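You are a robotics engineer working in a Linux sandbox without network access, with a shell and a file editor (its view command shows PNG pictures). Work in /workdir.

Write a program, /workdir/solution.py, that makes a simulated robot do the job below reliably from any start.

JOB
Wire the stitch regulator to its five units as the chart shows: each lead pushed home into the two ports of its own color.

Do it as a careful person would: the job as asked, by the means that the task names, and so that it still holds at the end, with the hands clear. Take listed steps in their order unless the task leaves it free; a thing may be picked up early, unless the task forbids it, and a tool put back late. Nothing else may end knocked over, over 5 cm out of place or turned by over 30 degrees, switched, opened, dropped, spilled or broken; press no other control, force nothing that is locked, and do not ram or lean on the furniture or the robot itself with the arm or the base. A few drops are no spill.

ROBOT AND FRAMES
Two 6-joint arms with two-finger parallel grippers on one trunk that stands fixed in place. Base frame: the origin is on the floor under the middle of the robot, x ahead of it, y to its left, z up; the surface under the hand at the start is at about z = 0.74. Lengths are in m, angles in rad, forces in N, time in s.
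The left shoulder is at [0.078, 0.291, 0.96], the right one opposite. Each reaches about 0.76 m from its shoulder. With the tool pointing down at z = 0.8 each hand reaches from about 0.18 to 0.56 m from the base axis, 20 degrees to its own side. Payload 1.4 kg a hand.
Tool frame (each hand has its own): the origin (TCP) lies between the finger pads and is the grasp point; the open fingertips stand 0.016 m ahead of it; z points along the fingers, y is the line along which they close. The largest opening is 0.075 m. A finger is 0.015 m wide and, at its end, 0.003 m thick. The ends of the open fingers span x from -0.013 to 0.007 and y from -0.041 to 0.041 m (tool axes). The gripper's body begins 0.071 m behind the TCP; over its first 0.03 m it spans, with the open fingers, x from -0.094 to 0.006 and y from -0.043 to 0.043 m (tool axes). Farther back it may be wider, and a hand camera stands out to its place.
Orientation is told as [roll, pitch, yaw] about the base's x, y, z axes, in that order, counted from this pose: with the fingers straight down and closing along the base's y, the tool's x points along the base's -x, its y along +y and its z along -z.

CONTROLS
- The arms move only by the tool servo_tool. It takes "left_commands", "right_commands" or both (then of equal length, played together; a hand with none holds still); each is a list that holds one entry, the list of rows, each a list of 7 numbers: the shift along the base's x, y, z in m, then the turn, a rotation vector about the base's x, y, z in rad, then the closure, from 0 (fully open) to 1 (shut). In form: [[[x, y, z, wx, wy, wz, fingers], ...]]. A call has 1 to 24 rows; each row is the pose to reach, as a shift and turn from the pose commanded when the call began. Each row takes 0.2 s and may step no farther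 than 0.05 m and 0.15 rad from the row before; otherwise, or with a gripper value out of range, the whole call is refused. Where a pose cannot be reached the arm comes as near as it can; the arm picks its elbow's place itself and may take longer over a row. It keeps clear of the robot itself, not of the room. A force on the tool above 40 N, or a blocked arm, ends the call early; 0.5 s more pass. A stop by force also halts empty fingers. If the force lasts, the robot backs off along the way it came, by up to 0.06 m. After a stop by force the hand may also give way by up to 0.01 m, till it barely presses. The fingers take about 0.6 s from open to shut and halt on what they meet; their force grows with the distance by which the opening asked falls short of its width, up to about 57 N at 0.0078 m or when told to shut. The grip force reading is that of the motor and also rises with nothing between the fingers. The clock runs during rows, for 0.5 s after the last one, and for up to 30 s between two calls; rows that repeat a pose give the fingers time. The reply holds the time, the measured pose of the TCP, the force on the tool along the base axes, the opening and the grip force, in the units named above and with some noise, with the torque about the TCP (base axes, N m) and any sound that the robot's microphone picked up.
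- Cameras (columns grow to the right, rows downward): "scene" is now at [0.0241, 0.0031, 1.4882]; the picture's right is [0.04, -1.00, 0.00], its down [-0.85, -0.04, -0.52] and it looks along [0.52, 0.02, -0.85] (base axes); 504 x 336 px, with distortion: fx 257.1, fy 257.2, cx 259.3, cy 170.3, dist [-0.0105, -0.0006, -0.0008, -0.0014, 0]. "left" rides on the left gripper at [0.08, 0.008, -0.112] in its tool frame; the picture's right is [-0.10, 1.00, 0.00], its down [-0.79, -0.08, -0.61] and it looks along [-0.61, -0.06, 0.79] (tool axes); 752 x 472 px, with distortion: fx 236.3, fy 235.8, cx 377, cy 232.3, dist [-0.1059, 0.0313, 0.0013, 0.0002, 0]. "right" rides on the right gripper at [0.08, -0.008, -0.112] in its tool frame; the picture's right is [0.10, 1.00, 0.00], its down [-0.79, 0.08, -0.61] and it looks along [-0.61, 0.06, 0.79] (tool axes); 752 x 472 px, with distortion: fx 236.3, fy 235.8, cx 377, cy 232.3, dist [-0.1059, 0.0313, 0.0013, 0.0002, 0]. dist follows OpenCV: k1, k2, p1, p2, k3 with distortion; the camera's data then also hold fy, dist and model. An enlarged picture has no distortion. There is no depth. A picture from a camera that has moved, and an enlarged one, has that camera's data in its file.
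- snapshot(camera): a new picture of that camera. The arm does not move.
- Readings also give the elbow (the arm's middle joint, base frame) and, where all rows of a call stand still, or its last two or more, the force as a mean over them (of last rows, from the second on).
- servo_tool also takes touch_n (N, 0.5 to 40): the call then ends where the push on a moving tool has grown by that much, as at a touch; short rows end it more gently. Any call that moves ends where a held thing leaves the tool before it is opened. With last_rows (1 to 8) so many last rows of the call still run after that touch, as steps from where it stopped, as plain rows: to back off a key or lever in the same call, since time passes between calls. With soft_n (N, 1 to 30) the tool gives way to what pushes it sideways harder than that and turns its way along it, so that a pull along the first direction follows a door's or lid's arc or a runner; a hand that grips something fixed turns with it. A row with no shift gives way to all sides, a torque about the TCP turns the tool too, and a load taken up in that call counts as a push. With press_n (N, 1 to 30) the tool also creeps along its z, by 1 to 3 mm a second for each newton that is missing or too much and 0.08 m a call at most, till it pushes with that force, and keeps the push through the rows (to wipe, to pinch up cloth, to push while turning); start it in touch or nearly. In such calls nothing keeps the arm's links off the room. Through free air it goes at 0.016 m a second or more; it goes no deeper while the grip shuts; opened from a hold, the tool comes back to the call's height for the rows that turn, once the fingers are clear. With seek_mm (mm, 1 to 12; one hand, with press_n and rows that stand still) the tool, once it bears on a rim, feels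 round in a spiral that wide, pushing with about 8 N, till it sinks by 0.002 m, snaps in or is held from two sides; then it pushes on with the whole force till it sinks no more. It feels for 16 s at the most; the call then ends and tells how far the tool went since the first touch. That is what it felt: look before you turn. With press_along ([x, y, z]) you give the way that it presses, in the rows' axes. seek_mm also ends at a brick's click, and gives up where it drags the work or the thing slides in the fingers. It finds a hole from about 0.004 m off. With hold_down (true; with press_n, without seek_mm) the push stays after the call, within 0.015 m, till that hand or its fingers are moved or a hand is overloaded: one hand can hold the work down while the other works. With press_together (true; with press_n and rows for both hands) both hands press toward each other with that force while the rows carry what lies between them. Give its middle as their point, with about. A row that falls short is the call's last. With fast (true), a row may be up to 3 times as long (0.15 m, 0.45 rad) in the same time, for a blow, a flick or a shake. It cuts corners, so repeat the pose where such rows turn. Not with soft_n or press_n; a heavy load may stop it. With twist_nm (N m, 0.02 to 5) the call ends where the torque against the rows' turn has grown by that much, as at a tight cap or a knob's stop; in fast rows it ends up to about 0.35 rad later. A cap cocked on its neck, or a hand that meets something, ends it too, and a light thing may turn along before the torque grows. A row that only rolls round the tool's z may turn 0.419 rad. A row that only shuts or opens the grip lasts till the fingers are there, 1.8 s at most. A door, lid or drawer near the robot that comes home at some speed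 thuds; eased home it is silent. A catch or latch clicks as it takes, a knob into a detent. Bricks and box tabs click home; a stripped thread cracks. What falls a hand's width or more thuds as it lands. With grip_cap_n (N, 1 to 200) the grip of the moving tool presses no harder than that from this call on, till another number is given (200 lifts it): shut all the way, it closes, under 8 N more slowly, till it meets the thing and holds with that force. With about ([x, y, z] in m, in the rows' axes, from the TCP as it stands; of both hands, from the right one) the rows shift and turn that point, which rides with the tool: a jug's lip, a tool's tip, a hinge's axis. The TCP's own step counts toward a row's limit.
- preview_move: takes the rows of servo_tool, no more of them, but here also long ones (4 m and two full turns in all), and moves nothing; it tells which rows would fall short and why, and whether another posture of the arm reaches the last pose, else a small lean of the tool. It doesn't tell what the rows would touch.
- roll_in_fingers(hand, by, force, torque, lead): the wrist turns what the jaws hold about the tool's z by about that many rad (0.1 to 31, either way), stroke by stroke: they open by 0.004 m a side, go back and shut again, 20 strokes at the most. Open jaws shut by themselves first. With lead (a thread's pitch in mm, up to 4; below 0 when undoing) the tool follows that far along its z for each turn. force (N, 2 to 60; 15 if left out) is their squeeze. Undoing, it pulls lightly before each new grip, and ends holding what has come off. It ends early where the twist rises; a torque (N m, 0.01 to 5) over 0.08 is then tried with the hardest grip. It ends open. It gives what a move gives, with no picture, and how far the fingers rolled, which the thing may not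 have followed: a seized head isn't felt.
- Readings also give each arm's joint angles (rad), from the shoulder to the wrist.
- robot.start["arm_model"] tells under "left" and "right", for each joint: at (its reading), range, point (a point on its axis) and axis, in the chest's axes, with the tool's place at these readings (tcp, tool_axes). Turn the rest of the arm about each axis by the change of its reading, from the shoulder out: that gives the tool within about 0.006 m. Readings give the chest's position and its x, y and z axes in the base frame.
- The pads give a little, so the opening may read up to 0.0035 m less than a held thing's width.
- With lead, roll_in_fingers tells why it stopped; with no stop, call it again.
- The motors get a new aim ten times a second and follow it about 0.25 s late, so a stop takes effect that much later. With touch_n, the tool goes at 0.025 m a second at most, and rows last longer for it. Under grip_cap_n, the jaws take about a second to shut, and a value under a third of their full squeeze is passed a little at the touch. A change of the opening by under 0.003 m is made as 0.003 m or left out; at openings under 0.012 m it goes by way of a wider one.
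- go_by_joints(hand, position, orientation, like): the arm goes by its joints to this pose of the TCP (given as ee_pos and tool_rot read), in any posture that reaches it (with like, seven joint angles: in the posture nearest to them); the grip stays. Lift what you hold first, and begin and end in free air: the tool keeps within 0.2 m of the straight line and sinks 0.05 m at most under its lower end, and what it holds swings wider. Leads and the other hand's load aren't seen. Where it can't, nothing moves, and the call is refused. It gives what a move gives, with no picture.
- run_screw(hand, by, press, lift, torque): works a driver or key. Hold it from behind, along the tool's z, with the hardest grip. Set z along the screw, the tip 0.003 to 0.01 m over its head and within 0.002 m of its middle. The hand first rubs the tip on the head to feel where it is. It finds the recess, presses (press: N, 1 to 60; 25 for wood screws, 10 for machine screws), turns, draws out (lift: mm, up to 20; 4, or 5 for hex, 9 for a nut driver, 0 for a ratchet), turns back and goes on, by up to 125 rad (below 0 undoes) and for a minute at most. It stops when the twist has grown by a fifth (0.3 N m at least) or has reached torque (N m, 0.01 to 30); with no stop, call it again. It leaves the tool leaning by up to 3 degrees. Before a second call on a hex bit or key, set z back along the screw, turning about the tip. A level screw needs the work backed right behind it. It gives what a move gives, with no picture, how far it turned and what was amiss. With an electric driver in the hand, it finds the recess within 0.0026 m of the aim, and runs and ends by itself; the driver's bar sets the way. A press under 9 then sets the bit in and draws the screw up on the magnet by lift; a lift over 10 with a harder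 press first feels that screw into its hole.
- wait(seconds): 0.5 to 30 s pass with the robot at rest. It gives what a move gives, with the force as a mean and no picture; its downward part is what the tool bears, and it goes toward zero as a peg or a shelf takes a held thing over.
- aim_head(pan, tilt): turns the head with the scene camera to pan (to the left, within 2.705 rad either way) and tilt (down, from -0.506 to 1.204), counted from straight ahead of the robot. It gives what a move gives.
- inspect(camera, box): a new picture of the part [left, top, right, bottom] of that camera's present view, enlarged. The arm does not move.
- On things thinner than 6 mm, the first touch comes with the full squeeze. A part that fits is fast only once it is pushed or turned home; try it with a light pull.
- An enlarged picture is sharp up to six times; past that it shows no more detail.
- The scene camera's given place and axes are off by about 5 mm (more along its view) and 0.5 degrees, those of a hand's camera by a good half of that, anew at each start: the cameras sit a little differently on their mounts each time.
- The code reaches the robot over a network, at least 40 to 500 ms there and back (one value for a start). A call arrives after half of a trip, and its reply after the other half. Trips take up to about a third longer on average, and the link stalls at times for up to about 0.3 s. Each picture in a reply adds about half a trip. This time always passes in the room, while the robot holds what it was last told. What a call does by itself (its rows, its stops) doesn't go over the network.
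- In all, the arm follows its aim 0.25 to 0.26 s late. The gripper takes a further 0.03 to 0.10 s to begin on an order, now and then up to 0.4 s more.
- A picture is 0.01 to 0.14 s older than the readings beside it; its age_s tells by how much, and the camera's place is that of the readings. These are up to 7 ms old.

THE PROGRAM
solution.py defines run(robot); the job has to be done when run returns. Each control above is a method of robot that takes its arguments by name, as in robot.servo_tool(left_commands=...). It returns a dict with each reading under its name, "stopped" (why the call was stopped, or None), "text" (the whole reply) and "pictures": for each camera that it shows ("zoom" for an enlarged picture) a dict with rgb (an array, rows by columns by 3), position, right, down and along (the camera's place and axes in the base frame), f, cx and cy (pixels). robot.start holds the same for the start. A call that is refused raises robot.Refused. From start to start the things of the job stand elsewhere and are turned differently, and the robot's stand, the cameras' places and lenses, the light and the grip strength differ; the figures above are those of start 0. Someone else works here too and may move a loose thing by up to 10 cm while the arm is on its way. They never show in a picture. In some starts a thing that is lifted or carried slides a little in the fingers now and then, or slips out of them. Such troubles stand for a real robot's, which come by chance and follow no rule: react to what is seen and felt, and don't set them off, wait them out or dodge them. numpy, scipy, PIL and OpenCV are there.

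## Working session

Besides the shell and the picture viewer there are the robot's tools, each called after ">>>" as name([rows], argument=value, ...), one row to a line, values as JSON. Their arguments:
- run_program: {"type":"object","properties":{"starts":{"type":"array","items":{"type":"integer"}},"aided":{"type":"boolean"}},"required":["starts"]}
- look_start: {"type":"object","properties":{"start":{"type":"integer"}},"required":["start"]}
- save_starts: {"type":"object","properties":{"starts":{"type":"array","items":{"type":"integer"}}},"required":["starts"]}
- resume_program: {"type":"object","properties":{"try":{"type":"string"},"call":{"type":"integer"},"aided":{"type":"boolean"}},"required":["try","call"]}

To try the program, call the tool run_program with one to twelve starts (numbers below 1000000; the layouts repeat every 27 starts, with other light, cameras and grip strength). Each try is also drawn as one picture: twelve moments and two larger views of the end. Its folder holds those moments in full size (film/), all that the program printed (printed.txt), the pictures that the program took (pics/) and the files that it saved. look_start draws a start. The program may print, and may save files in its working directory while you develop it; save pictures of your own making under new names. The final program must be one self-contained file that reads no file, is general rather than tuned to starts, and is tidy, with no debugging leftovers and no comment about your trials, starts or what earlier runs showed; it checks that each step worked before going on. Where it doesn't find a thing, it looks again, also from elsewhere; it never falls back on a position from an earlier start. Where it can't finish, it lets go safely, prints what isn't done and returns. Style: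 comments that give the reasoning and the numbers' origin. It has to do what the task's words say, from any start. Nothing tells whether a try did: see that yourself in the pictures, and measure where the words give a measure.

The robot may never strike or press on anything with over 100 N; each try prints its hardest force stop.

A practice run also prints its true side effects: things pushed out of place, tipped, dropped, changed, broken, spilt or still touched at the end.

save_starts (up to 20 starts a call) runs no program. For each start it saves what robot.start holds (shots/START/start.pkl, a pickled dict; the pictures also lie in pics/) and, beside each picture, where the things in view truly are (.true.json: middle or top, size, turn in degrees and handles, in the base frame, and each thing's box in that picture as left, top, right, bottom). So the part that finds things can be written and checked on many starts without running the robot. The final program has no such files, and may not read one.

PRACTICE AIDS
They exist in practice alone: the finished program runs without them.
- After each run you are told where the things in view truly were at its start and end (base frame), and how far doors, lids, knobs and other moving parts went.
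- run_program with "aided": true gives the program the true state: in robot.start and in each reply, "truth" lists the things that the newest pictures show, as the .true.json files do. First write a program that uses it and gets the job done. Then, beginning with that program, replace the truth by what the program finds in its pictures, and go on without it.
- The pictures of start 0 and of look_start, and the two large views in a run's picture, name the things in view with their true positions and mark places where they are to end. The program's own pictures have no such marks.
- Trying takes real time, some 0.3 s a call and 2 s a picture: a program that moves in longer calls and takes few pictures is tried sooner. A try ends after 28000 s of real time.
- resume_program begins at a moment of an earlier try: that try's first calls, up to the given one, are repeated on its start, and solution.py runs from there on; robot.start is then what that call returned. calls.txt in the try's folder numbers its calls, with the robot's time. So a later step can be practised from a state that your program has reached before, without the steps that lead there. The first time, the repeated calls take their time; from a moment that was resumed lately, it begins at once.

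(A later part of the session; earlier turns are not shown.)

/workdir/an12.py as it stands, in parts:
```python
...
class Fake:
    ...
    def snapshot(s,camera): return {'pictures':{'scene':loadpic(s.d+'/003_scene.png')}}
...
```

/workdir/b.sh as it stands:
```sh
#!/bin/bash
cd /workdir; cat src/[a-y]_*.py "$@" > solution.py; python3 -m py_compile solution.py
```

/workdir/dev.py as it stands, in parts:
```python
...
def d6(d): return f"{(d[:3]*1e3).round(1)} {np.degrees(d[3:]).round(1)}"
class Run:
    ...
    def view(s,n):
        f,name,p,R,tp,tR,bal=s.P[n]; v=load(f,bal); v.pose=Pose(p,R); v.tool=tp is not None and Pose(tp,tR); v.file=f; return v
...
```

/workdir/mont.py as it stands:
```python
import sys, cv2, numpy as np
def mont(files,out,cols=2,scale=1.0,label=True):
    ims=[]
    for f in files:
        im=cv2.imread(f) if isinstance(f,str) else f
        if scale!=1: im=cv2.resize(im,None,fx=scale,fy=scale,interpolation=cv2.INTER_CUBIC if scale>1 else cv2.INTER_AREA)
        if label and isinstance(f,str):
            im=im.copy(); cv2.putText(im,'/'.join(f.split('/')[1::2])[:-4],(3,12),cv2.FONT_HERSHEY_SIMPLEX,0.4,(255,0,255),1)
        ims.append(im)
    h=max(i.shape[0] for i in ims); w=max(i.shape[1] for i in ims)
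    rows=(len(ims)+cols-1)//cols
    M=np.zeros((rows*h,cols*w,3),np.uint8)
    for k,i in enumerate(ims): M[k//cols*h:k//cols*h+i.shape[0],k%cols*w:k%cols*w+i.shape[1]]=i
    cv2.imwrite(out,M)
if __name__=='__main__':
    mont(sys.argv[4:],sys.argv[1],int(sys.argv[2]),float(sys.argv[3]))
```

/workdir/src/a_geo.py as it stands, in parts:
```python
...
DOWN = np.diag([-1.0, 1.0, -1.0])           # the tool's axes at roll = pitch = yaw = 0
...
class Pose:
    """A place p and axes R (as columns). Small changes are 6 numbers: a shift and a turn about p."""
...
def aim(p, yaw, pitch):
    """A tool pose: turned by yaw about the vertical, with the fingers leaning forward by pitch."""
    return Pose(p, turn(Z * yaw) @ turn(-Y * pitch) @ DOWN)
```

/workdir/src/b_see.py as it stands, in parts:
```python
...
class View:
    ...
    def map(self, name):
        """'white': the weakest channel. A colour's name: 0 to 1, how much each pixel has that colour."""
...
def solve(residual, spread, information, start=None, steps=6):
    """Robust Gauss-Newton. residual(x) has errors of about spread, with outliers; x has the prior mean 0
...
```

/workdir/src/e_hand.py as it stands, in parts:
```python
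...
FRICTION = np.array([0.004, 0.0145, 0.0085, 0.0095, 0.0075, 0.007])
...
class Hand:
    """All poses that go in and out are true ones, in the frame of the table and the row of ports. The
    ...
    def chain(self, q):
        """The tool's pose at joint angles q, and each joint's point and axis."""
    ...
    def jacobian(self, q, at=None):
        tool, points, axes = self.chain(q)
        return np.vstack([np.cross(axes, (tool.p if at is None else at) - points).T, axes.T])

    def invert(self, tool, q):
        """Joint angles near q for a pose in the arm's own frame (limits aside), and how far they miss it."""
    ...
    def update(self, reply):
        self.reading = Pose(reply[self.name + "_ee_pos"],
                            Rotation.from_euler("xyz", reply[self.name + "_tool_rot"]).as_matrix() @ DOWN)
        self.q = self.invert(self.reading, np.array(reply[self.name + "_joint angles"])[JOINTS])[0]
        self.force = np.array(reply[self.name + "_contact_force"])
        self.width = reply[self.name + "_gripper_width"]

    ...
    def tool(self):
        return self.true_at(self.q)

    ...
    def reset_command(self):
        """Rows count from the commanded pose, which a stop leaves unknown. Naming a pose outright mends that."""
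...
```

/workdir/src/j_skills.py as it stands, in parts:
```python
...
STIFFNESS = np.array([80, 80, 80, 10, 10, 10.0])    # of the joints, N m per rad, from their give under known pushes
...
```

>>> resume_program(try="022_start0", call=308, aided=true)

```text
start 0: the program ran to its end; ended at 544 s after 20 calls; force stops 0; side effects: sr red lead b is still touched; picture: runs/023_start0/film.png
truly, at the start (base frame, m): black lead middle [0.439, 0.34, 0.743]; black plug middle [0.357, 0.412, 0.747], turned 72.0 degrees; black plug middle [0.33, 0.332, 0.747], turned 72.0 degrees; yellow lead middle [0.517, 0.195, 0.743]; yellow plug middle [0.426, 0.207, 0.747], turned 121.0 degrees; yellow plug middle [0.47, 0.135, 0.747], turned 121.0 degrees; green lead middle [0.534, 0.041, 0.754]; green plug middle [0.492, 0.065, 0.747], turned 84.0 degrees; green plug middle [0.484, -0.018, 0.747], turned 84.0 degrees; blue lead middle [0.423, -0.13, 0.743]; blue plug middle [0.334, -0.068, 0.747], turned 78.0 degrees; blue plug middle [0.316, -0.15, 0.747], turned 78.0 degrees; red lead middle [0.494, -0.267, 0.743]; red plug middle [0.389, -0.3, 0.747], turned 126.0 degrees; red plug middle [0.439, -0.368, 0.747], turned 126.0 degrees
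truly, at the end (base frame, m): black lead middle [0.439, 0.34, 0.743]; black plug middle [0.357, 0.412, 0.747], turned 72.0 degrees; black plug middle [0.33, 0.332, 0.747], turned 72.0 degrees; yellow lead middle [0.518, 0.209, 0.763]; yellow plug middle [0.531, 0.305, 0.782], turned -90.0 degrees; yellow plug middle [0.531, 0.1, 0.782], turned -90.0 degrees; green lead middle [0.472, 0.142, 0.792]; green plug middle [0.531, 0.05, 0.782], turned -90.0 degrees; green plug middle [0.531, 0.228, 0.782], turned -90.0 degrees; blue lead middle [0.423, -0.13, 0.743]; blue plug middle [0.334, -0.068, 0.747], turned 78.0 degrees; blue plug middle [0.316, -0.15, 0.747], turned 78.0 degrees; red lead middle [0.488, -0.169, 0.754]; red plug middle [0.373, -0.127, 0.747], turned 84.0 degrees; red plug middle [0.529, -0.265, 0.783], turned -90.0 degrees
([0.529, -0.265, 0.783], -90.0, 88)
q [0.1141 0.5705 1.9525 0.0302 1.6803 0.0634] give [-0.0106 -0.0592 -0.1282 -0.6163  0.0287 -0.0017] tip [ 0.2164  0.0142  0.1341  0.0668 -0.8011 -0.0251]
15 stopped in row 4 (right hand): the arm was blocked; the commanded pose is now the measured one  [ 0.1  0.8 -1.4] [-0.0011  0.0008 -0.0035  0.0064 -0.0024 -0.0016] [0. 0. 0. 0. 0. 0.]
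    ([0.529, -0.265, 0.783], -90.0, 88)
20 stopped in row 5 (right hand): the arm was blocked; the commanded pose is now the measured one  [ 1.4  1.3 -3.4] [-0.0047  0.0005 -0.0027  0.0055 -0.0102 -0.0013] [0. 0. 0. 0. 0. 0.]
    ([0.529, -0.265, 0.783], -90.0, 88)
24 stopped in row 6 (right hand): the arm was blocked; the commanded pose is now the measured one  [ 0.4  1.1 -3.9] [-0.0053  0.0002 -0.0041  0.0091 -0.0126 -0.0017] [0. 0. 0. 0. 0. 0.]
    ([0.529, -0.265, 0.783], -90.0, 88)
28 stopped in row 10 (right hand): the arm was blocked; the commanded pose is now the measured one  [-2.9  0.9 -5.5] [-0.0034  0.0015 -0.0095  0.0163 -0.0099 -0.0017] [0. 0. 0. 0. 0. 0.]
    ([0.529, -0.265, 0.783], -90.0, 88)
32 stopped in row 11 (right hand): the arm was blocked; the commanded pose is now the measured one  [-2.6  0.1 -6.5] [-0.0035  0.0017 -0.0108  0.0193 -0.0116 -0.0025] [0. 0. 0. 0. 0. 0.]
    ([0.529, -0.265, 0.783], -90.0, 88)
36 stopped in row 11 (right hand): the arm was blocked; the commanded pose is now the measured one  [-4.1  3.  -4.8] [-0.004   0.0013 -0.0102  0.019  -0.0118 -0.0029] [0. 0. 0. 0. 0. 0.]
    ([0.529, -0.265, 0.783], -90.0, 88)
```

```bash
cd /workdir && cat > exp/e23.py <<'EOF'
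np.set_printoptions(precision=4,suppress=True,linewidth=200)
def run(robot):
    hand=Hand(robot,'right',robot.start['arm_model']['right']); hand.opening=0
    hand.reset_command()
    R=np.eye(3)
    def tr():
        r=robot.snapshot(camera='right'); t=min([t for t in r['truth'] if t['name']=='red plug'],key=lambda t:np.linalg.norm(np.array(t['centre'])-hand.tool.p))
        return t['centre'],t['yaw'],t['tilt']
    print(tr())
    q=hand.q.copy(); tip=hand.tool([0,0,0.015])+R[:,0]*0.02
    J=hand.jacobian(q,tip); give=J.T@block_diag(R,R)/STIFFNESS[:,None]
    lead=FRICTION*np.tanh(np.linalg.solve(J,np.r_[R[:,0],0,0,0])/0.5)
    def go(fs,**k):
        poses=[hand.chain(q+lead+give[:,0]*f)[0] for f in fs]
        rows=[[*map(float,p-hand.command),1.0] for p in poses]
        r=robot.servo_tool(right_commands=[rows],**k); hand.update(r); hand.command=poses[-1]
        print(fs,r['stopped'],r.get('heard'),hand.force,r['right_torque'],hand.q-q,[l for l in r['text'].split('\n') if not l.startswith(('left','right_','chest','head','right j'))])
        if r['stopped']: hand.reset_command()
    go([3,3,3]); go([6,6,6]); go([9,9,9]); go([11,11,11]); go([7,3])
    for F in (24,28,32,38,44):
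        go([F*0.3,F*0.55,F*0.8,F,F,F,F*0.75,F*0.5,F*0.25,2],fast=True)
        print('   ',tr())
EOF
./b.sh exp/e23.py; grep -l press_n exp/*.py
```

```text
exp/e3.py
```

>>> resume_program(try="022_start0", call=308, aided=true)

```text
start 0: the program ran to its end; ended at 543 s after 22 calls; force stops 0; side effects: sr red lead b is still touched; picture: runs/024_start0/film.png
truly, at the start (base frame, m): black lead middle [0.439, 0.34, 0.743]; black plug middle [0.357, 0.412, 0.747], turned 72.0 degrees; black plug middle [0.33, 0.332, 0.747], turned 72.0 degrees; yellow lead middle [0.517, 0.195, 0.743]; yellow plug middle [0.426, 0.207, 0.747], turned 121.0 degrees; yellow plug middle [0.47, 0.135, 0.747], turned 121.0 degrees; green lead middle [0.534, 0.041, 0.754]; green plug middle [0.492, 0.065, 0.747], turned 84.0 degrees; green plug middle [0.484, -0.018, 0.747], turned 84.0 degrees; blue lead middle [0.423, -0.13, 0.743]; blue plug middle [0.334, -0.068, 0.747], turned 78.0 degrees; blue plug middle [0.316, -0.15, 0.747], turned 78.0 degrees; red lead middle [0.494, -0.267, 0.743]; red plug middle [0.389, -0.3, 0.747], turned 126.0 degrees; red plug middle [0.439, -0.368, 0.747], turned 126.0 degrees
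truly, at the end (base frame, m): black lead middle [0.439, 0.34, 0.743]; black plug middle [0.357, 0.412, 0.747], turned 72.0 degrees; black plug middle [0.33, 0.332, 0.747], turned 72.0 degrees; yellow lead middle [0.518, 0.209, 0.763]; yellow plug middle [0.531, 0.305, 0.782], turned -90.0 degrees; yellow plug middle [0.531, 0.1, 0.782], turned -90.0 degrees; green lead middle [0.472, 0.142, 0.792]; green plug middle [0.531, 0.05, 0.782], turned -90.0 degrees; green plug middle [0.531, 0.228, 0.782], turned -90.0 degrees; blue lead middle [0.423, -0.13, 0.743]; blue plug middle [0.334, -0.068, 0.747], turned 78.0 degrees; blue plug middle [0.316, -0.15, 0.747], turned 78.0 degrees; red lead middle [0.489, -0.169, 0.754]; red plug middle [0.373, -0.127, 0.747], turned 84.0 degrees; red plug middle [0.53, -0.265, 0.782], turned -90.0 degrees
03] [-0.0016  0.     -0.0015 -0.0073  0.0042 -0.0008] ['clock: 523.5']
[11, 11, 11] None None [-13.6  -0.7  -1.1] [0.0, -0.15, 0.02] [-0.0019 -0.0004 -0.0019 -0.0086  0.0042 -0.0012] ['clock: 524.9']
[7, 3] None None [-2.6  0.6  0.6] [-0.12, -0.3, -0.1] [-0.002   0.0012 -0.0027  0.0013 -0.0015 -0.0008] ['clock: 526.1']
[7.199999999999999, 13.200000000000001, 19.200000000000003, 24, 24, 24, 18.0, 12.0, 6.0, 2] stopped in row 7 (right hand): the arm was blocked; the commanded pose is now the measured one None [-0.4  1.4 -3.6] [-0.09, -0.1, 0.05] [-0.0017 -0.0004 -0.0034  0.0086 -0.0022 -0.0012] ['clock: 528.2', 'stops so far: 1', 'stopped in row 7 (right hand): the arm was blocked; the commanded pose is now the measured one']
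    ([0.529, -0.265, 0.783], -90.0, 88)
[8.4, 15.400000000000002, 22.400000000000002, 28, 28, 28, 21.0, 14.0, 7.0, 2] stopped in row 6 (right hand): the arm was blocked; the commanded pose is now the measured one None [-4.3  1.3 -2.4] [-0.15, -0.38, -0.02] [-0.0016  0.0007 -0.0054  0.0094 -0.0042 -0.0012] ['clock: 531.6', 'stops so far: 2', 'stopped in row 6 (right hand): the arm was blocked; the commanded pose is now the measured one']
    ([0.529, -0.265, 0.783], -90.0, 88)
[9.6, 17.6, 25.6, 32, 32, 32, 24.0, 16.0, 8.0, 2] stopped in row 6 (right hand): the arm was blocked; the commanded pose is now the measured one None [-6.1  1.3 -2.5] [-0.04, -0.65, -0.11] [-0.0014  0.0007 -0.009   0.016  -0.0043 -0.0009] ['clock: 534.9', 'stops so far: 3', 'stopped in row 6 (right hand): the arm was blocked; the commanded pose is now the measured one']
    ([0.529, -0.265, 0.783], -90.0, 88)
[11.4, 20.900000000000002, 30.400000000000002, 38, 38, 38, 28.5, 19.0, 9.5, 2] stopped in row 5 (right hand): the arm was blocked; the commanded pose is now the measured one None [-3.8  1.2 -0.3] [-0.08, -0.44, -0.06] [-0.0036 -0.0016 -0.0062  0.0143 -0.0082  0.0006] ['clock: 538.2', 'stops so far: 4', 'stopped in row 5 (right hand): the arm was blocked; the commanded pose is now the measured one']
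    ([0.528, -0.265, 0.783], -90.0, 89)
[13.2, 24.200000000000003, 35.2, 44, 44, 44, 33.0, 22.0, 11.0, 2] stopped in row 5 (right hand): the arm was blocked; the commanded pose is now the measured one None [  2.1   2.2 -19.6] [-0.14, 0.74, -0.14] [-0.0096 -0.0406  0.1079 -0.1909 -0.0031 -0.0015] ['clock: 541.4', 'stops so far: 5', 'stopped in row 5 (right hand): the arm was blocked; the commanded pose is now the measured one']
    ([0.53, -0.265, 0.782], -90.0, 89)
```

```bash
cd /workdir && python3 - <<'EOF'
exec(open('dev.py').read())
r=Run('022_start0')
for n in (304,306,308,200):
    l=r.log[n-1][3]; nm=r.P[n][1] if n in r.P else None
    if nm in('left','right'):
        rd=Pose(l[nm+'_ee_pos'],Rotation.from_euler('xyz',l[nm+'_tool_rot']).as_matrix()@DOWN) if nm+'_ee_pos' in l else None
        print(n,nm,rd and d6(r.view(n).tool-rd))
print(r.log[306][3]['text'])
EOF
cat > exp/e23.py <<'EOF'
np.set_printoptions(precision=4,suppress=True,linewidth=200)
def run(robot):
    hand=Hand(robot,'right',robot.start['arm_model']['right']); hand.opening=0
    hand.reset_command()
    R=np.eye(3)
    def tr():
        r=robot.snapshot(camera='right'); t=min([t for t in r['truth'] if t['name']=='red plug'],key=lambda t:np.linalg.norm(np.array(t['centre'])-hand.tool.p))
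        return t['centre'][0],t['yaw'],t['tilt']
    print(tr())
    q=hand.q.copy(); tip=hand.reading([-0.0052,0,0.0162])+R[:,0]*0.03
    J=hand.jacobian(q,tip); give=J.T@block_diag(R,R)/STIFFNESS[:,None]
    lead=FRICTION*np.tanh(np.linalg.solve(J,np.r_[R[:,0],0,0,0])/0.5)
    def go(fs,M,**k):
        poses=[hand.chain(q+lead+give[:,0]*f+give[:,4]*M*f/max(fs))[0] for f in fs]
        rows=[[*map(float,p-hand.command),1.0] for p in poses]
        r=robot.servo_tool(right_commands=[rows],**k); hand.update(r); hand.command=poses[-1]
        print(max(fs),M,r['stopped'] and r['stopped'][:17],r.get('heard'),hand.force,r['right_torque'],(hand.q-q).round(3),tr())
        if r['stopped']: hand.reset_command()
        return r.get('heard')
    for F,M in ((19,0),(19,-0.2),(19,-0.4),(19,-0.6),(19,0.2),(19,0.4),(24,0),(24,-0.2),(24,-0.4),(24,0.2)):
        if go([F*0.4,F*0.75,F,F,F*0.7,F*0.4,2] if F>20 else [F*0.4,F*0.75,F,F,F,F,F*0.7,F*0.4,2],M,fast=True): break
EOF
./b.sh exp/e23.py
```

```text
304 right None
306 right None
308 right None
clock: 517.3
left_ee_pos: [0.2766, 0.2952, 1.1052]
left_tool_rot: [-0.028, -0.607, 0.014]
left_contact_force: [0.4, 0.3, 0.1]
left_torque: [0.03, -0.01, 0.05]
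left_gripper_width: 0.0357
left_grasp_force: 0.0
left_joint angles: [0.005, -0.469, 0.0, 1.73, 1.274, 1.555, 0.016]
left_elbow: [-0.039, 0.301, 1.1949]
right_ee_pos: [0.5099, -0.2645, 0.7936]
right_tool_rot: [-0.066, -0.598, 0.038]
right_contact_force: [-9.5, 0.5, 3.8]
right_torque: [-0.05, -0.6, -0.08]
right_gripper_width: 0.017
right_grasp_force: 56.7
right_joint angles: [0.112, 0.571, 0.0, 1.953, 0.024, 1.677, 0.061]
right_elbow: [0.2219, -0.282, 1.1821]
right joints allow a turn about the tool's z of: [1.92, -2.094]
chest position: [-0.0001, -0.0001, 0.9599]
chest axes: [[1.0, 0.0, 0.0003], [0.0, 1.0, -0.0001], [-0.0003, 0.0001, 1.0]]
head pan, tilt: [0.002, 0.951]
```

>>> resume_program(try="022_start0", call=308, aided=true)

```text
start 0: the program ran to its end; ended at 548 s after 22 calls; force stops 0; side effects: sr red lead b is still touched; picture: runs/025_start0/film.png
truly, at the start (base frame, m): black lead middle [0.439, 0.34, 0.743]; black plug middle [0.357, 0.412, 0.747], turned 72.0 degrees; black plug middle [0.33, 0.332, 0.747], turned 72.0 degrees; yellow lead middle [0.517, 0.195, 0.743]; yellow plug middle [0.426, 0.207, 0.747], turned 121.0 degrees; yellow plug middle [0.47, 0.135, 0.747], turned 121.0 degrees; green lead middle [0.534, 0.041, 0.754]; green plug middle [0.492, 0.065, 0.747], turned 84.0 degrees; green plug middle [0.484, -0.018, 0.747], turned 84.0 degrees; blue lead middle [0.423, -0.13, 0.743]; blue plug middle [0.334, -0.068, 0.747], turned 78.0 degrees; blue plug middle [0.316, -0.15, 0.747], turned 78.0 degrees; red lead middle [0.494, -0.267, 0.743]; red plug middle [0.389, -0.3, 0.747], turned 126.0 degrees; red plug middle [0.439, -0.368, 0.747], turned 126.0 degrees
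truly, at the end (base frame, m): black lead middle [0.439, 0.34, 0.743]; black plug middle [0.357, 0.412, 0.747], turned 72.0 degrees; black plug middle [0.33, 0.332, 0.747], turned 72.0 degrees; yellow lead middle [0.518, 0.209, 0.763]; yellow plug middle [0.531, 0.305, 0.782], turned -90.0 degrees; yellow plug middle [0.531, 0.1, 0.782], turned -90.0 degrees; green lead middle [0.472, 0.142, 0.792]; green plug middle [0.531, 0.05, 0.782], turned -90.0 degrees; green plug middle [0.531, 0.228, 0.782], turned -90.0 degrees; blue lead middle [0.423, -0.13, 0.743]; blue plug middle [0.334, -0.068, 0.747], turned 78.0 degrees; blue plug middle [0.316, -0.15, 0.747], turned 78.0 degrees; red lead middle [0.488, -0.169, 0.754]; red plug middle [0.374, -0.127, 0.747], turned 84.0 degrees; red plug middle [0.529, -0.265, 0.783], turned -90.0 degrees
(0.529, -90.0, 88)
19 0 None None [-5.8  0.8  1.6] [-0.1, -0.35, -0.11] [ 0.     0.002 -0.001 -0.     0.003  0.001] (0.529, -90.0, 88)
19 -0.2 None None [-10.3  -0.3   4.7] [0.12, -0.49, 0.03] [ 0.003  0.002 -0.003  0.003 -0.     0.   ] (0.529, -90.0, 88)
19 -0.4 None None [-10.   -0.6   1. ] [0.0, -0.66, -0.08] [ 0.003  0.003 -0.008  0.009 -0.001 -0.   ] (0.529, -90.0, 88)
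19 -0.6 None None [-7.2  0.7  3. ] [0.04, -0.46, -0.02] [ 0.     0.004 -0.009  0.01   0.    -0.   ] (0.529, -90.0, 88)
19 0.2 None None [-1.5  0.5  1.3] [0.0, -0.32, -0.02] [-0.001  0.003 -0.008  0.01  -0.002 -0.001] (0.529, -90.0, 88)
19 0.4 None None [-0.9  0.8  0.1] [-0.08, -0.24, 0.02] [-0.002  0.004 -0.012  0.015 -0.002 -0.001] (0.529, -90.0, 88)
24 0 None None [-2.4  0.9  3. ] [-0.03, -0.36, -0.09] [-0.003  0.005 -0.011  0.013 -0.003 -0.002] (0.529, -90.0, 88)
24 -0.2 None None [-7.5  0.8  1.9] [0.0, -0.41, -0.02] [-0.001  0.007 -0.014  0.018  0.001  0.   ] (0.529, -90.0, 88)
24 -0.4 None None [-4.8 -1.1  1. ] [0.01, -0.35, -0.01] [ 0.003  0.005 -0.012  0.015 -0.     0.   ] (0.529, -90.0, 88)
24 0.2 None None [-3.4  0.7  3.5] [-0.03, -0.35, -0.01] [-0.002  0.004 -0.012  0.015 -0.002 -0.001] (0.529, -90.0, 88)
```

```bash
cd /workdir && cat > exp/e23.py <<'EOF'
np.set_printoptions(precision=4,suppress=True,linewidth=200)
def run(robot):
    hand=Hand(robot,'right',robot.start['arm_model']['right']); hand.opening=0
    hand.reset_command()
    R=np.eye(3)
    def tr():
        r=robot.snapshot(camera='right'); t=min([t for t in r['truth'] if t['name']=='red plug'],key=lambda t:np.linalg.norm(np.array(t['centre'])-hand.tool.p))
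        return t['centre'][0],t['yaw'],t['tilt']
    print(tr())
    q=hand.q.copy()
    T=aim([0,0,0],0,np.radians(34)); c=np.array([0.529,-0.265,0.783]); T.p=c-T.R@np.array([-0.0052,0,0.0162])
    qt=hand.invert(T,q)[0]; print('offsets',qt-q)
    J=hand.jacobian(qt,c+X*0.035); give=J.T@block_diag(R,R)/STIFFNESS[:,None]
    J0=hand.jacobian(q,c+X*0.035+np.array([0.009,0.004,0])); print('old wrench',np.linalg.solve(J.T,J0.T@np.r_[20,0,0,0,0,0]))
    lead=FRICTION*np.tanh(np.linalg.solve(J,np.r_[R[:,0],0,0,0])/0.5)
    def go(fs,M,N,**k):
        poses=[hand.chain(q+lead+give[:,0]*f+(give[:,4]*M+give[:,5]*N)*f/max(fs))[0] for f in fs]
        rows=[[*map(float,p-hand.command),1.0] for p in poses]
        r=robot.servo_tool(right_commands=[rows],**k); hand.update(r); hand.command=poses[-1]
        print(max(fs),M,N,r['stopped'] and r['stopped'][:17],r.get('heard'),hand.force,r['right_torque'],(hand.q-q).round(3),tr())
        if r['stopped']: hand.reset_command()
        return r.get('heard')
    for F,M,N in ((19,0,0),(24,0,0),(24,0,0.25),(24,0,-0.25),(30,0,0),(24,-0.3,0),(24,0.3,0),(24,0,0.5),(24,0,-0.5)):
        if go([F*0.4,F*0.75,F,F,F*0.7,F*0.4,2] if F>20 else [F*0.4,F*0.75,F,F,F,F,F*0.7,F*0.4,2],M,N,fast=True): break
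EOF
./b.sh exp/e23.py
```

```text
(no output)
```

>>> resume_program(try="022_start0", call=308, aided=true)

```text
start 0: the program ran to its end; ended at 545 s after 21 calls; force stops 0; side effects: sr red lead b is still touched; picture: runs/026_start0/film.png
truly, at the start (base frame, m): black lead middle [0.439, 0.34, 0.743]; black plug middle [0.357, 0.412, 0.747], turned 72.0 degrees; black plug middle [0.33, 0.332, 0.747], turned 72.0 degrees; yellow lead middle [0.517, 0.195, 0.743]; yellow plug middle [0.426, 0.207, 0.747], turned 121.0 degrees; yellow plug middle [0.47, 0.135, 0.747], turned 121.0 degrees; green lead middle [0.534, 0.041, 0.754]; green plug middle [0.492, 0.065, 0.747], turned 84.0 degrees; green plug middle [0.484, -0.018, 0.747], turned 84.0 degrees; blue lead middle [0.423, -0.13, 0.743]; blue plug middle [0.334, -0.068, 0.747], turned 78.0 degrees; blue plug middle [0.316, -0.15, 0.747], turned 78.0 degrees; red lead middle [0.494, -0.267, 0.743]; red plug middle [0.389, -0.3, 0.747], turned 126.0 degrees; red plug middle [0.439, -0.368, 0.747], turned 126.0 degrees
truly, at the end (base frame, m): black lead middle [0.439, 0.34, 0.743]; black plug middle [0.357, 0.412, 0.747], turned 72.0 degrees; black plug middle [0.33, 0.332, 0.747], turned 72.0 degrees; yellow lead middle [0.518, 0.209, 0.763]; yellow plug middle [0.531, 0.305, 0.782], turned -90.0 degrees; yellow plug middle [0.531, 0.1, 0.782], turned -90.0 degrees; green lead middle [0.472, 0.142, 0.792]; green plug middle [0.531, 0.05, 0.782], turned -90.0 degrees; green plug middle [0.531, 0.228, 0.782], turned -90.0 degrees; blue lead middle [0.423, -0.13, 0.743]; blue plug middle [0.334, -0.068, 0.747], turned 78.0 degrees; blue plug middle [0.316,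 -0.15, 0.747], turned 78.0 degrees; red lead middle [0.489, -0.169, 0.754]; red plug middle [0.373, -0.127, 0.747], turned 84.0 degrees; red plug middle [0.529, -0.265, 0.783], turned -91.0 degrees
(0.529, -90.0, 88)
offsets [-0.0259  0.0159 -0.028   0.0081 -0.0585  0.0106]
old wrench [20.188  -0.0425  0.0418  0.0289  0.0648 -0.052 ]
19 0 0 None None [-8.2  0.7  2. ] [-0.09, -0.42, -0.08] [-0.001  0.003 -0.003  0.002 -0.001 -0.001] (0.529, -90.0, 88)
24 0 0 None None [-2.3  1.1 -1.9] [-0.05, -0.23, 0.01] [-0.001  0.003 -0.007  0.009 -0.    -0.001] (0.529, -90.0, 88)
24 0 0.25 None None [-2.   1.6  3.4] [-0.07, -0.42, -0.07] [-0.002  0.002 -0.005  0.005 -0.003 -0.002] (0.529, -90.0, 88)
24 0 -0.25 None None [-1.9  1.3  3.7] [-0.06, -0.21, -0.07] [-0.002  0.003 -0.005  0.005 -0.002  0.002] (0.529, -90.0, 88)
30 0 0 stopped in row 5  None [-0.9  1.2 -4.5] [-0.12, -0.07, -0.02] [-0.004  0.003 -0.01   0.017 -0.009  0.002] (0.529, -90.0, 88)
24 -0.3 0 None None [-7.2 -0.5  4.2] [0.03, -0.45, -0.01] [ 0.003  0.005 -0.008  0.009  0.001  0.002] (0.529, -90.0, 88)
24 0.3 0 None None [-5.5  0.7  3. ] [-0.03, -0.42, -0.04] [-0.001  0.005 -0.01   0.012  0.     0.002] (0.529, -90.0, 88)
24 0 0.5 None None [-5.1  1.4  2.4] [-0.06, -0.31, 0.0] [-0.003  0.005 -0.01   0.011 -0.003 -0.012] (0.529, -90.0, 88)
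24 0 -0.5 None None [-6.2  0.   3.8] [0.06, -0.4, 0.07] [ 0.004  0.004 -0.009  0.012 -0.     0.008] (0.529, -91.0, 89)
```

```bash
cd /workdir && python3 - <<'EOF'
s=open('exp/e23.py').read()
i=s.index("    for F,M,N in")
s=s[:i]+'''    def raw(L):
        poses=[hand.chain(q+lead*np.sign(l[0])+give[:,0]*l[0]+give[:,4]*l[1]+give[:,2]*l[2])[0] for l in L]
        rows=[[*map(float,p-hand.command),1.0] for p in poses]
        r=robot.servo_tool(right_commands=[rows],fast=True); hand.update(r); hand.command=poses[-1]
        print(L[-1],r['stopped'] and r['stopped'][:17],r.get('heard'),hand.force,r['right_torque'],(hand.q-q).round(3),tr())
        if r['stopped']: hand.reset_command()
    raw([(0,-0.15,0),(0,-0.3,0),(0,-0.3,0)])
    raw([(0,-0.5,0),(0,-0.5,0)])
    raw([(-0.5,-0.2,0)]*3)
    raw([(1,-0.2,0),(3,-0.2,0),(5,-0.2,0),(5,-0.2,0)])
    for F,M,N in ((19,-0.2,0),(24,-0.2,0),(30,-0.2,0)):
        if go([F*0.4,F*0.75,F,F,F*0.7,F*0.4,2] if F>20 else [F*0.4,F*0.75,F,F,F,F,F*0.7,F*0.4,2],M,N,fast=True): break
'''
open('exp/e23.py','w').write(s)
EOF
./b.sh exp/e23.py
```

```text
(no output)
```

>>> resume_program(try="022_start0", call=308, aided=true)

```text
start 0: the program ran to its end; ended at 536 s after 17 calls; force stops 0; side effects: sr red lead b is still touched; picture: runs/027_start0/film.png
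truly, at the start (base frame, m): black lead middle [0.439, 0.34, 0.743]; black plug middle [0.357, 0.412, 0.747], turned 72.0 degrees; black plug middle [0.33, 0.332, 0.747], turned 72.0 degrees; yellow lead middle [0.517, 0.195, 0.743]; yellow plug middle [0.426, 0.207, 0.747], turned 121.0 degrees; yellow plug middle [0.47, 0.135, 0.747], turned 121.0 degrees; green lead middle [0.534, 0.041, 0.754]; green plug middle [0.492, 0.065, 0.747], turned 84.0 degrees; green plug middle [0.484, -0.018, 0.747], turned 84.0 degrees; blue lead middle [0.423, -0.13, 0.743]; blue plug middle [0.334, -0.068, 0.747], turned 78.0 degrees; blue plug middle [0.316, -0.15, 0.747], turned 78.0 degrees; red lead middle [0.494, -0.267, 0.743]; red plug middle [0.389, -0.3, 0.747], turned 126.0 degrees; red plug middle [0.439, -0.368, 0.747], turned 126.0 degrees
truly, at the end (base frame, m): black lead middle [0.439, 0.34, 0.743]; black plug middle [0.357, 0.412, 0.747], turned 72.0 degrees; black plug middle [0.33, 0.332, 0.747], turned 72.0 degrees; yellow lead middle [0.518, 0.209, 0.763]; yellow plug middle [0.531, 0.305, 0.782], turned -90.0 degrees; yellow plug middle [0.531, 0.1, 0.782], turned -90.0 degrees; green lead middle [0.472, 0.142, 0.792]; green plug middle [0.531, 0.05, 0.782], turned -90.0 degrees; green plug middle [0.531, 0.228, 0.782], turned -90.0 degrees; blue lead middle [0.423, -0.13, 0.743]; blue plug middle [0.334, -0.068, 0.747], turned 78.0 degrees; blue plug middle [0.316, -0.15, 0.747], turned 78.0 degrees; red lead middle [0.489, -0.169, 0.754]; red plug middle [0.374, -0.127, 0.747], turned 84.0 degrees; red plug middle [0.53, -0.265, 0.783], turned -90.0 degrees
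(0.529, -90.0, 88)
offsets [-0.0257  0.0165 -0.0312  0.0127 -0.0586  0.0108]
old wrench [20.2145 -0.0366  0.0695  0.0284  0.0829 -0.054 ]
(0, -0.3, 0) None None [-5.  -1.   0.1] [0.03, -0.31, 0.04] [ 0.002  0.001 -0.001  0.001  0.003  0.001] (0.529, -90.0, 88)
(0, -0.5, 0) None None [-1.2  0.5 -0.7] [-0.02, -0.15, -0.01] [ 0.001  0.    -0.001 -0.001  0.002  0.002] (0.529, -90.0, 88)
(-0.5, -0.2, 0) None None [ 3.6  0.4 -1.2] [0.03, -0.09, 0.04] [ 0.003 -0.003  0.005 -0.006  0.    -0.   ] (0.529, -90.0, 89)
(5, -0.2, 0) None None [-8.7  0.7  1. ] [0.02, -0.31, -0.04] [-0.002 -0.001  0.002 -0.008 -0.001 -0.002] (0.529, -90.0, 89)
19 -0.2 0 None None [-4.   0.5 -1.2] [-0.02, -0.23, -0.03] [-0.002 -0.    -0.001  0.001 -0.001 -0.001] (0.529, -90.0, 88)
24 -0.2 0 None None [-2.5  0.4 -1.1] [-0.03, -0.19, 0.05] [ 0.003  0.002 -0.007  0.008  0.002  0.   ] (0.529, -90.0, 88)
30 -0.2 0 stopped in row 5  None [-4.4  1.4 -4. ] [-0.1, -0.34, -0.05] [-0.001  0.003 -0.011  0.015 -0.002 -0.002] (0.53, -90.0, 88)
```

```bash
cd /workdir && cat > t2.py <<'EOF'
import re,glob,sys,numpy as np
np.set_printoptions(precision=2,suppress=True,linewidth=200)
A=[];P=[]
for f in sorted(glob.glob(sys.argv[1])):
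    cur=None
    for l in open(f):
        if 'STEP' in l: st=l.split()
        m=re.match(r'\d+ +(at 13|at 4|in|feel \d|push \d+) \[(.*?)\] \[(.*?)\] \[(.*?)\](.*?)true \[(.*?)\] (\S+) (\S+)',l)
        if not m: continue
        p=np.array(m[2].split(),float); a=np.array(m[3].split(),float)
        P.append([a[1],90-float(m[8]),a[2],float(m[7])+90,st[3]=='left'])
        if m[1]=='at 13': cur=[st[3][0],st[4][:3],st[-1],p,a]
        elif m[1]=='at 4': cur+=[p,a]
        elif m[1]=='in': cur+=[p,a]
        elif m[1]=='feel 0': print(*cur[:3],cur[3],cur[5],cur[7],'pitch',cur[4][1],cur[6][1],cur[8][1],'feel',p); A.append(np.r_[cur[3][1:],cur[5][1:],cur[7][1:]])
A=np.array(A); print(A.mean(0),A.std(0)); print(np.corrcoef(A.T))
P=np.array(P)
for s in (0,1):
    Q=P[P[:,4]==s]; print('left' if s else 'right',len(Q),'true-seen pitch',np.median(Q[:,1]-Q[:,0]),(Q[:,1]-Q[:,0]).std(),'yaw',np.median(Q[:,3]-Q[:,2]),(Q[:,3]-Q[:,2]).std())
EOF
python3 t2.py 'runs/022*/notes.txt'
```

```text
l yel 4 [-13.4  -2.6  -0.9] [-4.3  0.1 -0.8] [ 2.   0.4 -0.7] pitch -0.1 0.4 0.2 feel [ 4.9  0.3 -0.2]
l yel 1 [-14.9   0.5  -2.3] [-5.8  0.3 -2.2] [ 0.9 -0.6 -1.8] pitch 0.3 0.6 0.8 feel [4.1 0.1 0.2]
l gre 2 [-13.6   1.   -2.4] [-5.8  0.7 -2.6] [ 0.3  1.3 -2.3] pitch 0.2 0.7 0.8 feel [ 4.6  0.2 -0.4]
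l gre 5 [-14.8  -1.5  -1.8] [-4.6  1.9 -1.2] [ 1.3  2.  -2. ] pitch 0.1 0.3 0.3 feel [ 1.3  2.1 -2. ]
r red 9 [-15.4   0.2  -2. ] [-4.2 -0.6 -2.3] [ 3.1 -0.4 -1.4] pitch 0.2 0.8 0.2 feel [ 5.8  1.2 -0. ]
r red 7 [-15.8   1.6  -1.8] [-5.4  0.6 -1.4] [ 1.   0.3 -2.3] pitch 0.3 0.2 0.3 feel [10.  -0.2  0.1]
l bla 0 [-12.8   4.3  -1.6] [-3.   0.9 -1.4] [ 1.3  0.4 -2.9] pitch 0.1 -0.2 0.4 feel [ 1.6  0.3 -2.7]
l bla 3 [-11.   -3.3  -0.1] [-2.8 -0.5 -2.2] [ 2.7  0.6 -2.1] pitch 0.0 0.1 0.5 feel [ 4.3 -0.  -0.5]
r blu 6 [-15.9  -0.2  -1.8] [-5.2 -0.8 -0.9] [ 1.8 -0.5 -0.6] pitch 0.4 0.1 0.2 feel [ 4.4  0.  -0.4]
r blu 8 [-13.3   0.5  -1.8] [-7.  -1.4 -3.6] [-0.1 -0.9 -3.2] pitch 0.1 0.7 1.1 feel [ 3.8  0.1 -0.6]
r blu 6 [-15.    2.4  -0.6] [-4.6  0.5 -1. ] [ 1.7  0.5 -0. ] pitch 0.1 -0.1 -0.4 feel [ 4.6 -0.5 -0.6]
r blu 8 [-14.9  -0.6  -2.1] [-4.8  0.4 -0.9] [ 1.3  0.9 -0.7] pitch 0.4 0.4 0.3 feel [ 3.7  0.3 -0.3]
r red 7 [-16.6   1.   -2.6] [-5.2  0.4 -1. ] [ 1.7 -0.4 -1.5] pitch 0.6 0.1 0.3 feel [ 7.4 -0.6  0. ]
r blu 6 [-16.1   0.1  -2.5] [-5.5  0.8 -1.5] [ 1.9 -0.8 -0.5] pitch 0.3 -0.1 0.2 feel [ 4.4 -0.6 -0.6]
r blu 8 [-13.4  -3.8  -1.9] [-5.  -2.9 -1.8] [ 0.8 -3.2 -2.4] pitch 0.3 0.2 0.4 feel [ 1.  -2.6 -2.5]
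r blu 8 [-13.8  -3.7  -1.5] [-4.4 -2.1 -0.7] [ 0.5 -1.3 -2.1] pitch 0.2 -0.0 0.2 feel [ 2.9 -0.2 -0.4]
r blu 8 [-14.9  -2.   -3.2] [-5.8 -3.4 -2.6] [-0.2 -2.7 -3.6] pitch 0.7 0.6 0.6 feel [-0.1 -2.8 -3.9]
r blu 8 [-14.   -2.1  -2.4] [-5.2 -1.4 -1.6] [-0.5 -2.  -2.7] pitch 0.3 0.3 0.4 feel [-0.5 -2.  -2.7]
r blu 8 [-14.8  -2.8  -3.3] [-5.3 -1.8 -2. ] [ 0.4 -2.8 -3.2] pitch 0.4 0.2 0.4 feel [ 0.5 -2.3 -3.4]
r blu 8 [-15.9  -3.6  -3.3] [-4.4 -0.1 -2.1] [ 0.7 -1.3 -2.5] pitch 0.3 0.4 0.5 feel [ 1.2 -0.9 -2.2]
r blu 8 [-17.5  -2.5  -3.8] [-5.5 -2.1 -3.6] [ 0.5 -2.3 -3.4] pitch 0.5 0.5 0.9 feel [ 0.5 -2.3 -3.6]
r blu 8 [-15.1  -1.4  -2.8] [-5.2 -2.1 -2.9] [ 1.  -2.  -2.5] pitch 0.3 0.5 0.6 feel [ 1.  -2.  -2.6]
l yel 1 [-12.7   0.7  -1. ] [-6.1  1.1 -1.4] [ 0.2  0.9 -2.6] pitch 0.1 0.2 0.5 feel [ 4.1 -0.   0.1]
l yel 4 [-17.4  -0.8  -3. ] [-6.2  1.7 -1.8] [ 1.1  0.6 -1.9] pitch 0.4 0.0 -0.0 feel [ 5.5  0.  -0. ]
l yel 1 [-15.7  -0.1  -3.2] [-5.3 -0.9 -2.6] [ 0.4 -0.  -2.9] pitch 0.8 0.6 0.7 feel [ 1.4  0.  -1.7]
l bla 0 [-15.2   1.3  -2.9] [-6.1 -0.  -2.1] [ 0.3  0.6 -3.2] pitch 0.5 0.3 0.4 feel [ 1.8  0.1 -2.6]
[-0.67 -2.18 -0.41 -1.85 -0.49 -2.12] [2.02 0.89 1.37 0.79 1.35 0.96]
[[1.   0.15 0.55 0.1  0.52 0.16]
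 [0.15 1.   0.29 0.49 0.46 0.48]
 [0.55 0.29 1.   0.42 0.86 0.44]
 [0.1  0.49 0.42 1.   0.36 0.65]
 [0.52 0.46 0.86 0.36 1.   0.39]
 [0.16 0.48 0.44 0.65 0.39 1.  ]]
right 116 true-seen pitch 0.09999999999999998 0.6113588644304726 yaw 0.0 0.536815681682159
left 61 true-seen pitch 0.5 0.37209864810783233 yaw 0.1 61.0478208983893
```

```bash
cd /workdir && cut -c1-200 runs/022_start2/notes.txt | awk '$1>=160' | grep -v "slid?\|at 13\|at 4\|SEATED\|  push\|File\|  see"
```

```text
168   in [-0.2 -2.7 -3.6] [-0.4  0.6 -0.1] [-3.9  0.5  1.3]  true [-1. -2. -3.] -90.0 90
170   feel 0 [-0.1 -2.8 -3.9] [-0.3  0.5  0.3] [-4.1  0.5 -0.4]  true [-1. -2. -4.] -90.0 90
172   feel 1 [-0.  -2.5 -3.9] [-0.1  0.7  0. ] [-3.1 -1.  -0.3]  true [-1. -2. -4.] -90.0 90
174   feel 2 [-0.1 -1.4 -3.9] [-0.1  1.1  0.1] [-10.2  -2.5   1.8]  true [-1. -0. -3.] -90.0 89
176   feel 3 [-0.2  1.2 -4.6] [0.  1.1 0.6] [-6.7 -1.5  0.7]  true [-1.  2. -4.] -89.0 90
178   feel 4 [-0.1  1.8 -5.6] [0.7 0.8 0.9] [0.6 0.7 0. ]  true [-1.  2. -5.] -89.0 90
181   hold [-0.4 -0.   0.1] [-0.1  0.2  0.1] 1.0 0.017
190   in [-0.5 -2.  -2.7] [-0.4  0.4  0. ] [-3.8 -1.1  0.2]  true [-1. -1. -3.] -90.0 90
192   feel 0 [-0.5 -2.  -2.7] [-0.4  0.5  0.1] [-7.2 -1.6  1.8]  true [-1. -1. -3.] -90.0 90
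194   feel 1 [-0.5 -2.  -3.1] [-0.4  0.6  0.1] [-10.2  -2.    3.2]  true [ 0. -1. -4.] -90.0 90
196   feel 2 [-0.4  0.5 -4.4] [0.2 1.4 0.6] [-7.4 -0.3 -1.4]  true [-1.  1. -4.] -89.0 89
198   feel 3 [-0.5 -1.  -4.5] [-0.1  1.3  0.3] [-3.5  0.3  0.4]  true [-1. -0. -4.] -90.0 90
200   feel 4 [-0.5  0.7 -4.6] [0.2 1.2 0.5] [-3.6  0.6  0.4]  true [-1.  2. -4.] -90.0 90
200 SETBACK the tip did not find the port
208 LAYOUT t=325 bla:(-107,412 179)1.5(-112,329 178)1.5 yel:(-88,83 190)1.9(-73,0 194)1.7 gre:(-220,89 173)1.8(-230,6 174)1.8 blu:(-91,-213 352)1.7 red:(-146,-312 178)1.9(-144,-228 175)1.9
208 STEP 2.3 right blue (-91,-213 352) A 35 -> 8
214   grasp miss [-4.2 -1.5  0.5] [-1.5 -0.3  5.5]
218   grasp miss [ 5.   2.1 -0.4] [-1.   0.1  2. ]
222   grasp miss [ 4.3  3.4 -1.1] [-1.6 -0.8  2.9]
222 SETBACK the fingers did not get round the plug
226 LAYOUT t=344 bla:(-112,329 178)1.5(-107,412 178)1.5 yel:(-88,83 189)1.9(-73,0 194)1.7 gre:(-230,6 174)1.8(-220,90 173)1.7 blu:(-87,-213 345)1.7 red:(-146,-312 178)1.9(-146,-229 174)1.9
226 STEP 3.8 right blue (-89,-211 345) A 35 -> 8
232   grasp miss [-1.2 -0.  -1.3] [-1.4  0.3  2.6]
233   width 0.0167 held [-6.6  0.  17.1] [180.  -27.9 180. ] seen [-6.6  0.2 17.1] [-166.6  -27.9  178.4]
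235   hold [ 1.5  0.3 -2. ] [0.5 4.3 0.1] 1.0 0.0167
244   in [ 0.4 -2.8 -3.2] [-0.8  0.4 -0. ] [-3.9  0.   1.5]  true [-1. -2. -3.] -89.0 90
246   feel 0 [ 0.5 -2.3 -3.4] [-0.5  0.4  0.1] [-2.3  0.2  1. ]  true [-1. -1. -3.] -89.0 90
248   feel 1 [ 0.4 -2.1 -3.3] [-0.5  0.4  0.1] [-5.9 -0.3  0.2]  true [-1. -1. -3.] -89.0 90
251   feel 2 [ 0.3  0.4 -4. ] [0.7 0.8 0.6] [-3.9  1.   0.4]  true [-1.  1. -3.] -89.0 89
254   feel 3 [ 0.5  0.2 -4.5] [0.1 0.9 0.3] [-2.2 -0.1 -0.5]  true [-1.  1. -4.] -89.0 89
257   feel 4 [ 0.5  0.7 -5. ] [0.5 0.9 0.5] [-6.  -0.8  0.9]  true [-1.  1. -4.] -89.0 89
260   hold [ 0.  -0.  -0.1] [-0.   0.2  0. ] 1.0 0.0167
269   in [ 0.7 -1.3 -2.5] [-0.4  0.5  0.3] [-3.4 -0.9  1.5]  true [ 0. -1. -2.] -90.0 90
271   feel 0 [ 1.2 -0.9 -2.2] [-0.3  0.4  0.4] [-6.   0.2  3.6]  true [ 0. -0. -2.] -90.0 90
273   feel 1 [ 1.3 -0.7 -2. ] [-0.2  0.3  0.4] [-4.3  2.1  3.6]  true [ 0. -0. -2.] -90.0 90
276   feel 2 [ 2.9 -0.  -0.4] [-0.1  0.3  0.4] [-2.5  0.6  1.5]  true [2. 1. 0.] -90.0 90
279   feel 3 [ 3.  -0.1 -0.4] [-0.1  0.3  0.3] [-7.  -0.2  2. ]  true [2. 1. 0.] -90.0 90
282   feel 4 [ 3.1 -0.1 -0.5] [-0.   0.4  0.4] [-3.1  0.9 -0.2]  true [2. 1. 0.] -90.0 90
285   hold [-0. -0. -0.] [-0.2 -0.   0. ] 1.0 0.0167
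294   in [ 0.5 -2.3 -3.4] [-0.6  0.9 -0.1] [-0.7 -0.7  0.6]  true [-1. -1. -3.] -90.0 89
296   feel 0 [ 0.5 -2.3 -3.6] [-0.4  0.8  0.2] [-7.4 -0.3  0.7]  true [-1. -1. -3.] -90.0 89
298   feel 1 [ 0.5 -2.2 -3.9] [-0.4  0.8  0.2] [-3.8  1.1  1.3]  true [-1. -1. -3.] -90.0 89
301   feel 2 [ 0.5  1.  -3.9] [0.6 1.1 0.6] [-7.5 -0.5  1.7]  true [-1.  2. -3.] -90.0 89
304   feel 3 [ 0.6 -1.5 -4.3] [0.  0.9 0.3] [-2.9  0.8  1.2]  true [-1. -1. -4.] -90.0 89
307   feel 4 [ 0.5 -0.8 -4.1] [-0.   1.1  0.3] [-1.4  0.   0.5]  true [-1. -0. -3.] -90.0 89
310   hold [ 0.4  0.1 -0.3] [-0.1 -0.  -0. ] 1.0 0.0167
319   in [ 1.  -2.  -2.5] [-0.3  0.6  0.1] [-2.8 -0.3  0.1]  true [-1. -1. -2.] -90.0 89
321   feel 0 [ 1.  -2.  -2.6] [-0.3  0.5  0.3] [-5.4 -0.7  0.1]  true [-1. -1. -2.] -90.0 89
323   feel 1 [ 1.1 -2.  -2.7] [-0.2  0.6  0.2] [-2.6 -0.2  0.5]  true [-1. -1. -2.] -90.0 89
326   feel 2 [ 3.4 -0.1 -0.5] [0.1 0.1 0.3] [-8.5 -2.2  1.7]  true [2. 1. 0.] -90.0 90
329   feel 3 [ 3.4 -0.1 -0.5] [0.  0.1 0.5] [-2.3  1.9  2.3]  true [2. 1. 0.] -90.0 90
332   feel 4 [ 3.7  0.  -0.6] [0.1 0.1 0.5] [-1.8  2.5  2.2]  true [2. 1. 0.] -90.0 90
337   released True true [8. 1. 0.] -90.0 91
341 LAYOUT t=519 bla:(-107,412 178)1.6(-112,329 178)1.5 yel:(-88,83 190)1.9(-73,0 194)1.7 gre:(-220,90 173)1.8(-230,6 173)1.8 red:(-146,-312 178)1.9(-146,-229 173)1.9
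341 STEP 5.2 left yellow (-88,83 190) B 15 -> (-120,173 60)
347   grasp miss [ 1.5  0.  -1.5] [-2.3  0.9  1.7]
348   width 0.017 held [-1.3  0.  11.4] [180.   15.8   0. ] seen [-1.3  0.  11.4] [179.   15.8  -0.6]
357 LAYOUT t=546 bla:(-107,412 178)1.5(-112,329 178)1.5 yel:(-127,175 117)1.9(-73,0 194)1.7 gre:(-220,90 173)1.8(-230,6 173)1.8 red:(-146,-312 178)1.9(-146,-229 173)1.9
357 STEP 3.5 left yellow (-127,175 117) B 3 -> (-87,229 60)
363   grasp miss [ 1.2  0.9 -1.8] [1.  0.4 1.3]
364   width 0.017 held [-0.1  0.  11. ] [180.   3.  -0.] seen [-0.1  0.9 11. ] [178.8   3.   -0.1]
372 LAYOUT t=570 bla:(-107,412 178)1.5(-112,329 178)1.5 yel:(-94,228 75)1.9(-73,0 194)1.7 gre:(-220,90 173)1.8(-230,6 174)1.8 red:(-146,-312 178)1.9(-146,-229 174)1.9
372 STEP 0.6 left yellow (-94,228 75) A 35 -> 1
378   grasp miss [-1.5  2.1 -1.8] [-0.7 -0.1  0.4]
379   width 0.017 held [-7.2 -0.  17. ] [180.  -33.7 180. ] seen [-7.2 -2.2 17. ] [ 179.3  -33.7 -179.7]
381   hold [-0.2 -0.2  0.5] [-0.5  1.  -0. ] 1.0 0.017
390   in [ 0.2  0.9 -2.6] [-0.1  0.5  0.2] [-2.6 -0.3  1. ]  true [ 2.  2. -2.] -89.0 89
392   feel 0 [ 4.1 -0.   0.1] [-0.2 -0.5  0. ] [-1.2 -0.3 -0.5]  true [6. 1. 0.] -90.0 90
399   released True true [16.  1.  0.] -90.0 90
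403 LAYOUT t=611 bla:(-112,329 178)1.5(-107,412 179)1.5 yel:(-73,0 194)1.7 gre:(-220,90 173)1.8(-230,6 174)1.8 red:(-146,-312 178)1.9(-146,-229 173)1.9
403 STEP 6.8 right yellow (-73,0 194) B 25 -> (-150,134 285)
409   grasp miss [-0.3 -0.8  0.3] [-1.4 -1.5  3.1]
410   width 0.017 held [ 0.6 -0.  13.5] [180.   25.6   0. ] seen [ 0.6 -0.9 13.5] [-179.    25.6    0.7]
414 SETBACK in withdraw no free way
414 ERROR Traceback (most recent call last):
    worker.withdraw()
    ~~~~~~~~~~~~~~~^^
    self.travel(park_pose(hand), CARRY + 0.05)
    ~~~~~~~~~~~^^^^^^^^^^^^^^^^^^^^^^^^^^^^^^^
    raise Setback("no free way")
<run_path>.Setback: no free way
During handling of the above exception, another exception occurred:
Traceback (most recent call last):
<run_path>.Setback: no free way
```

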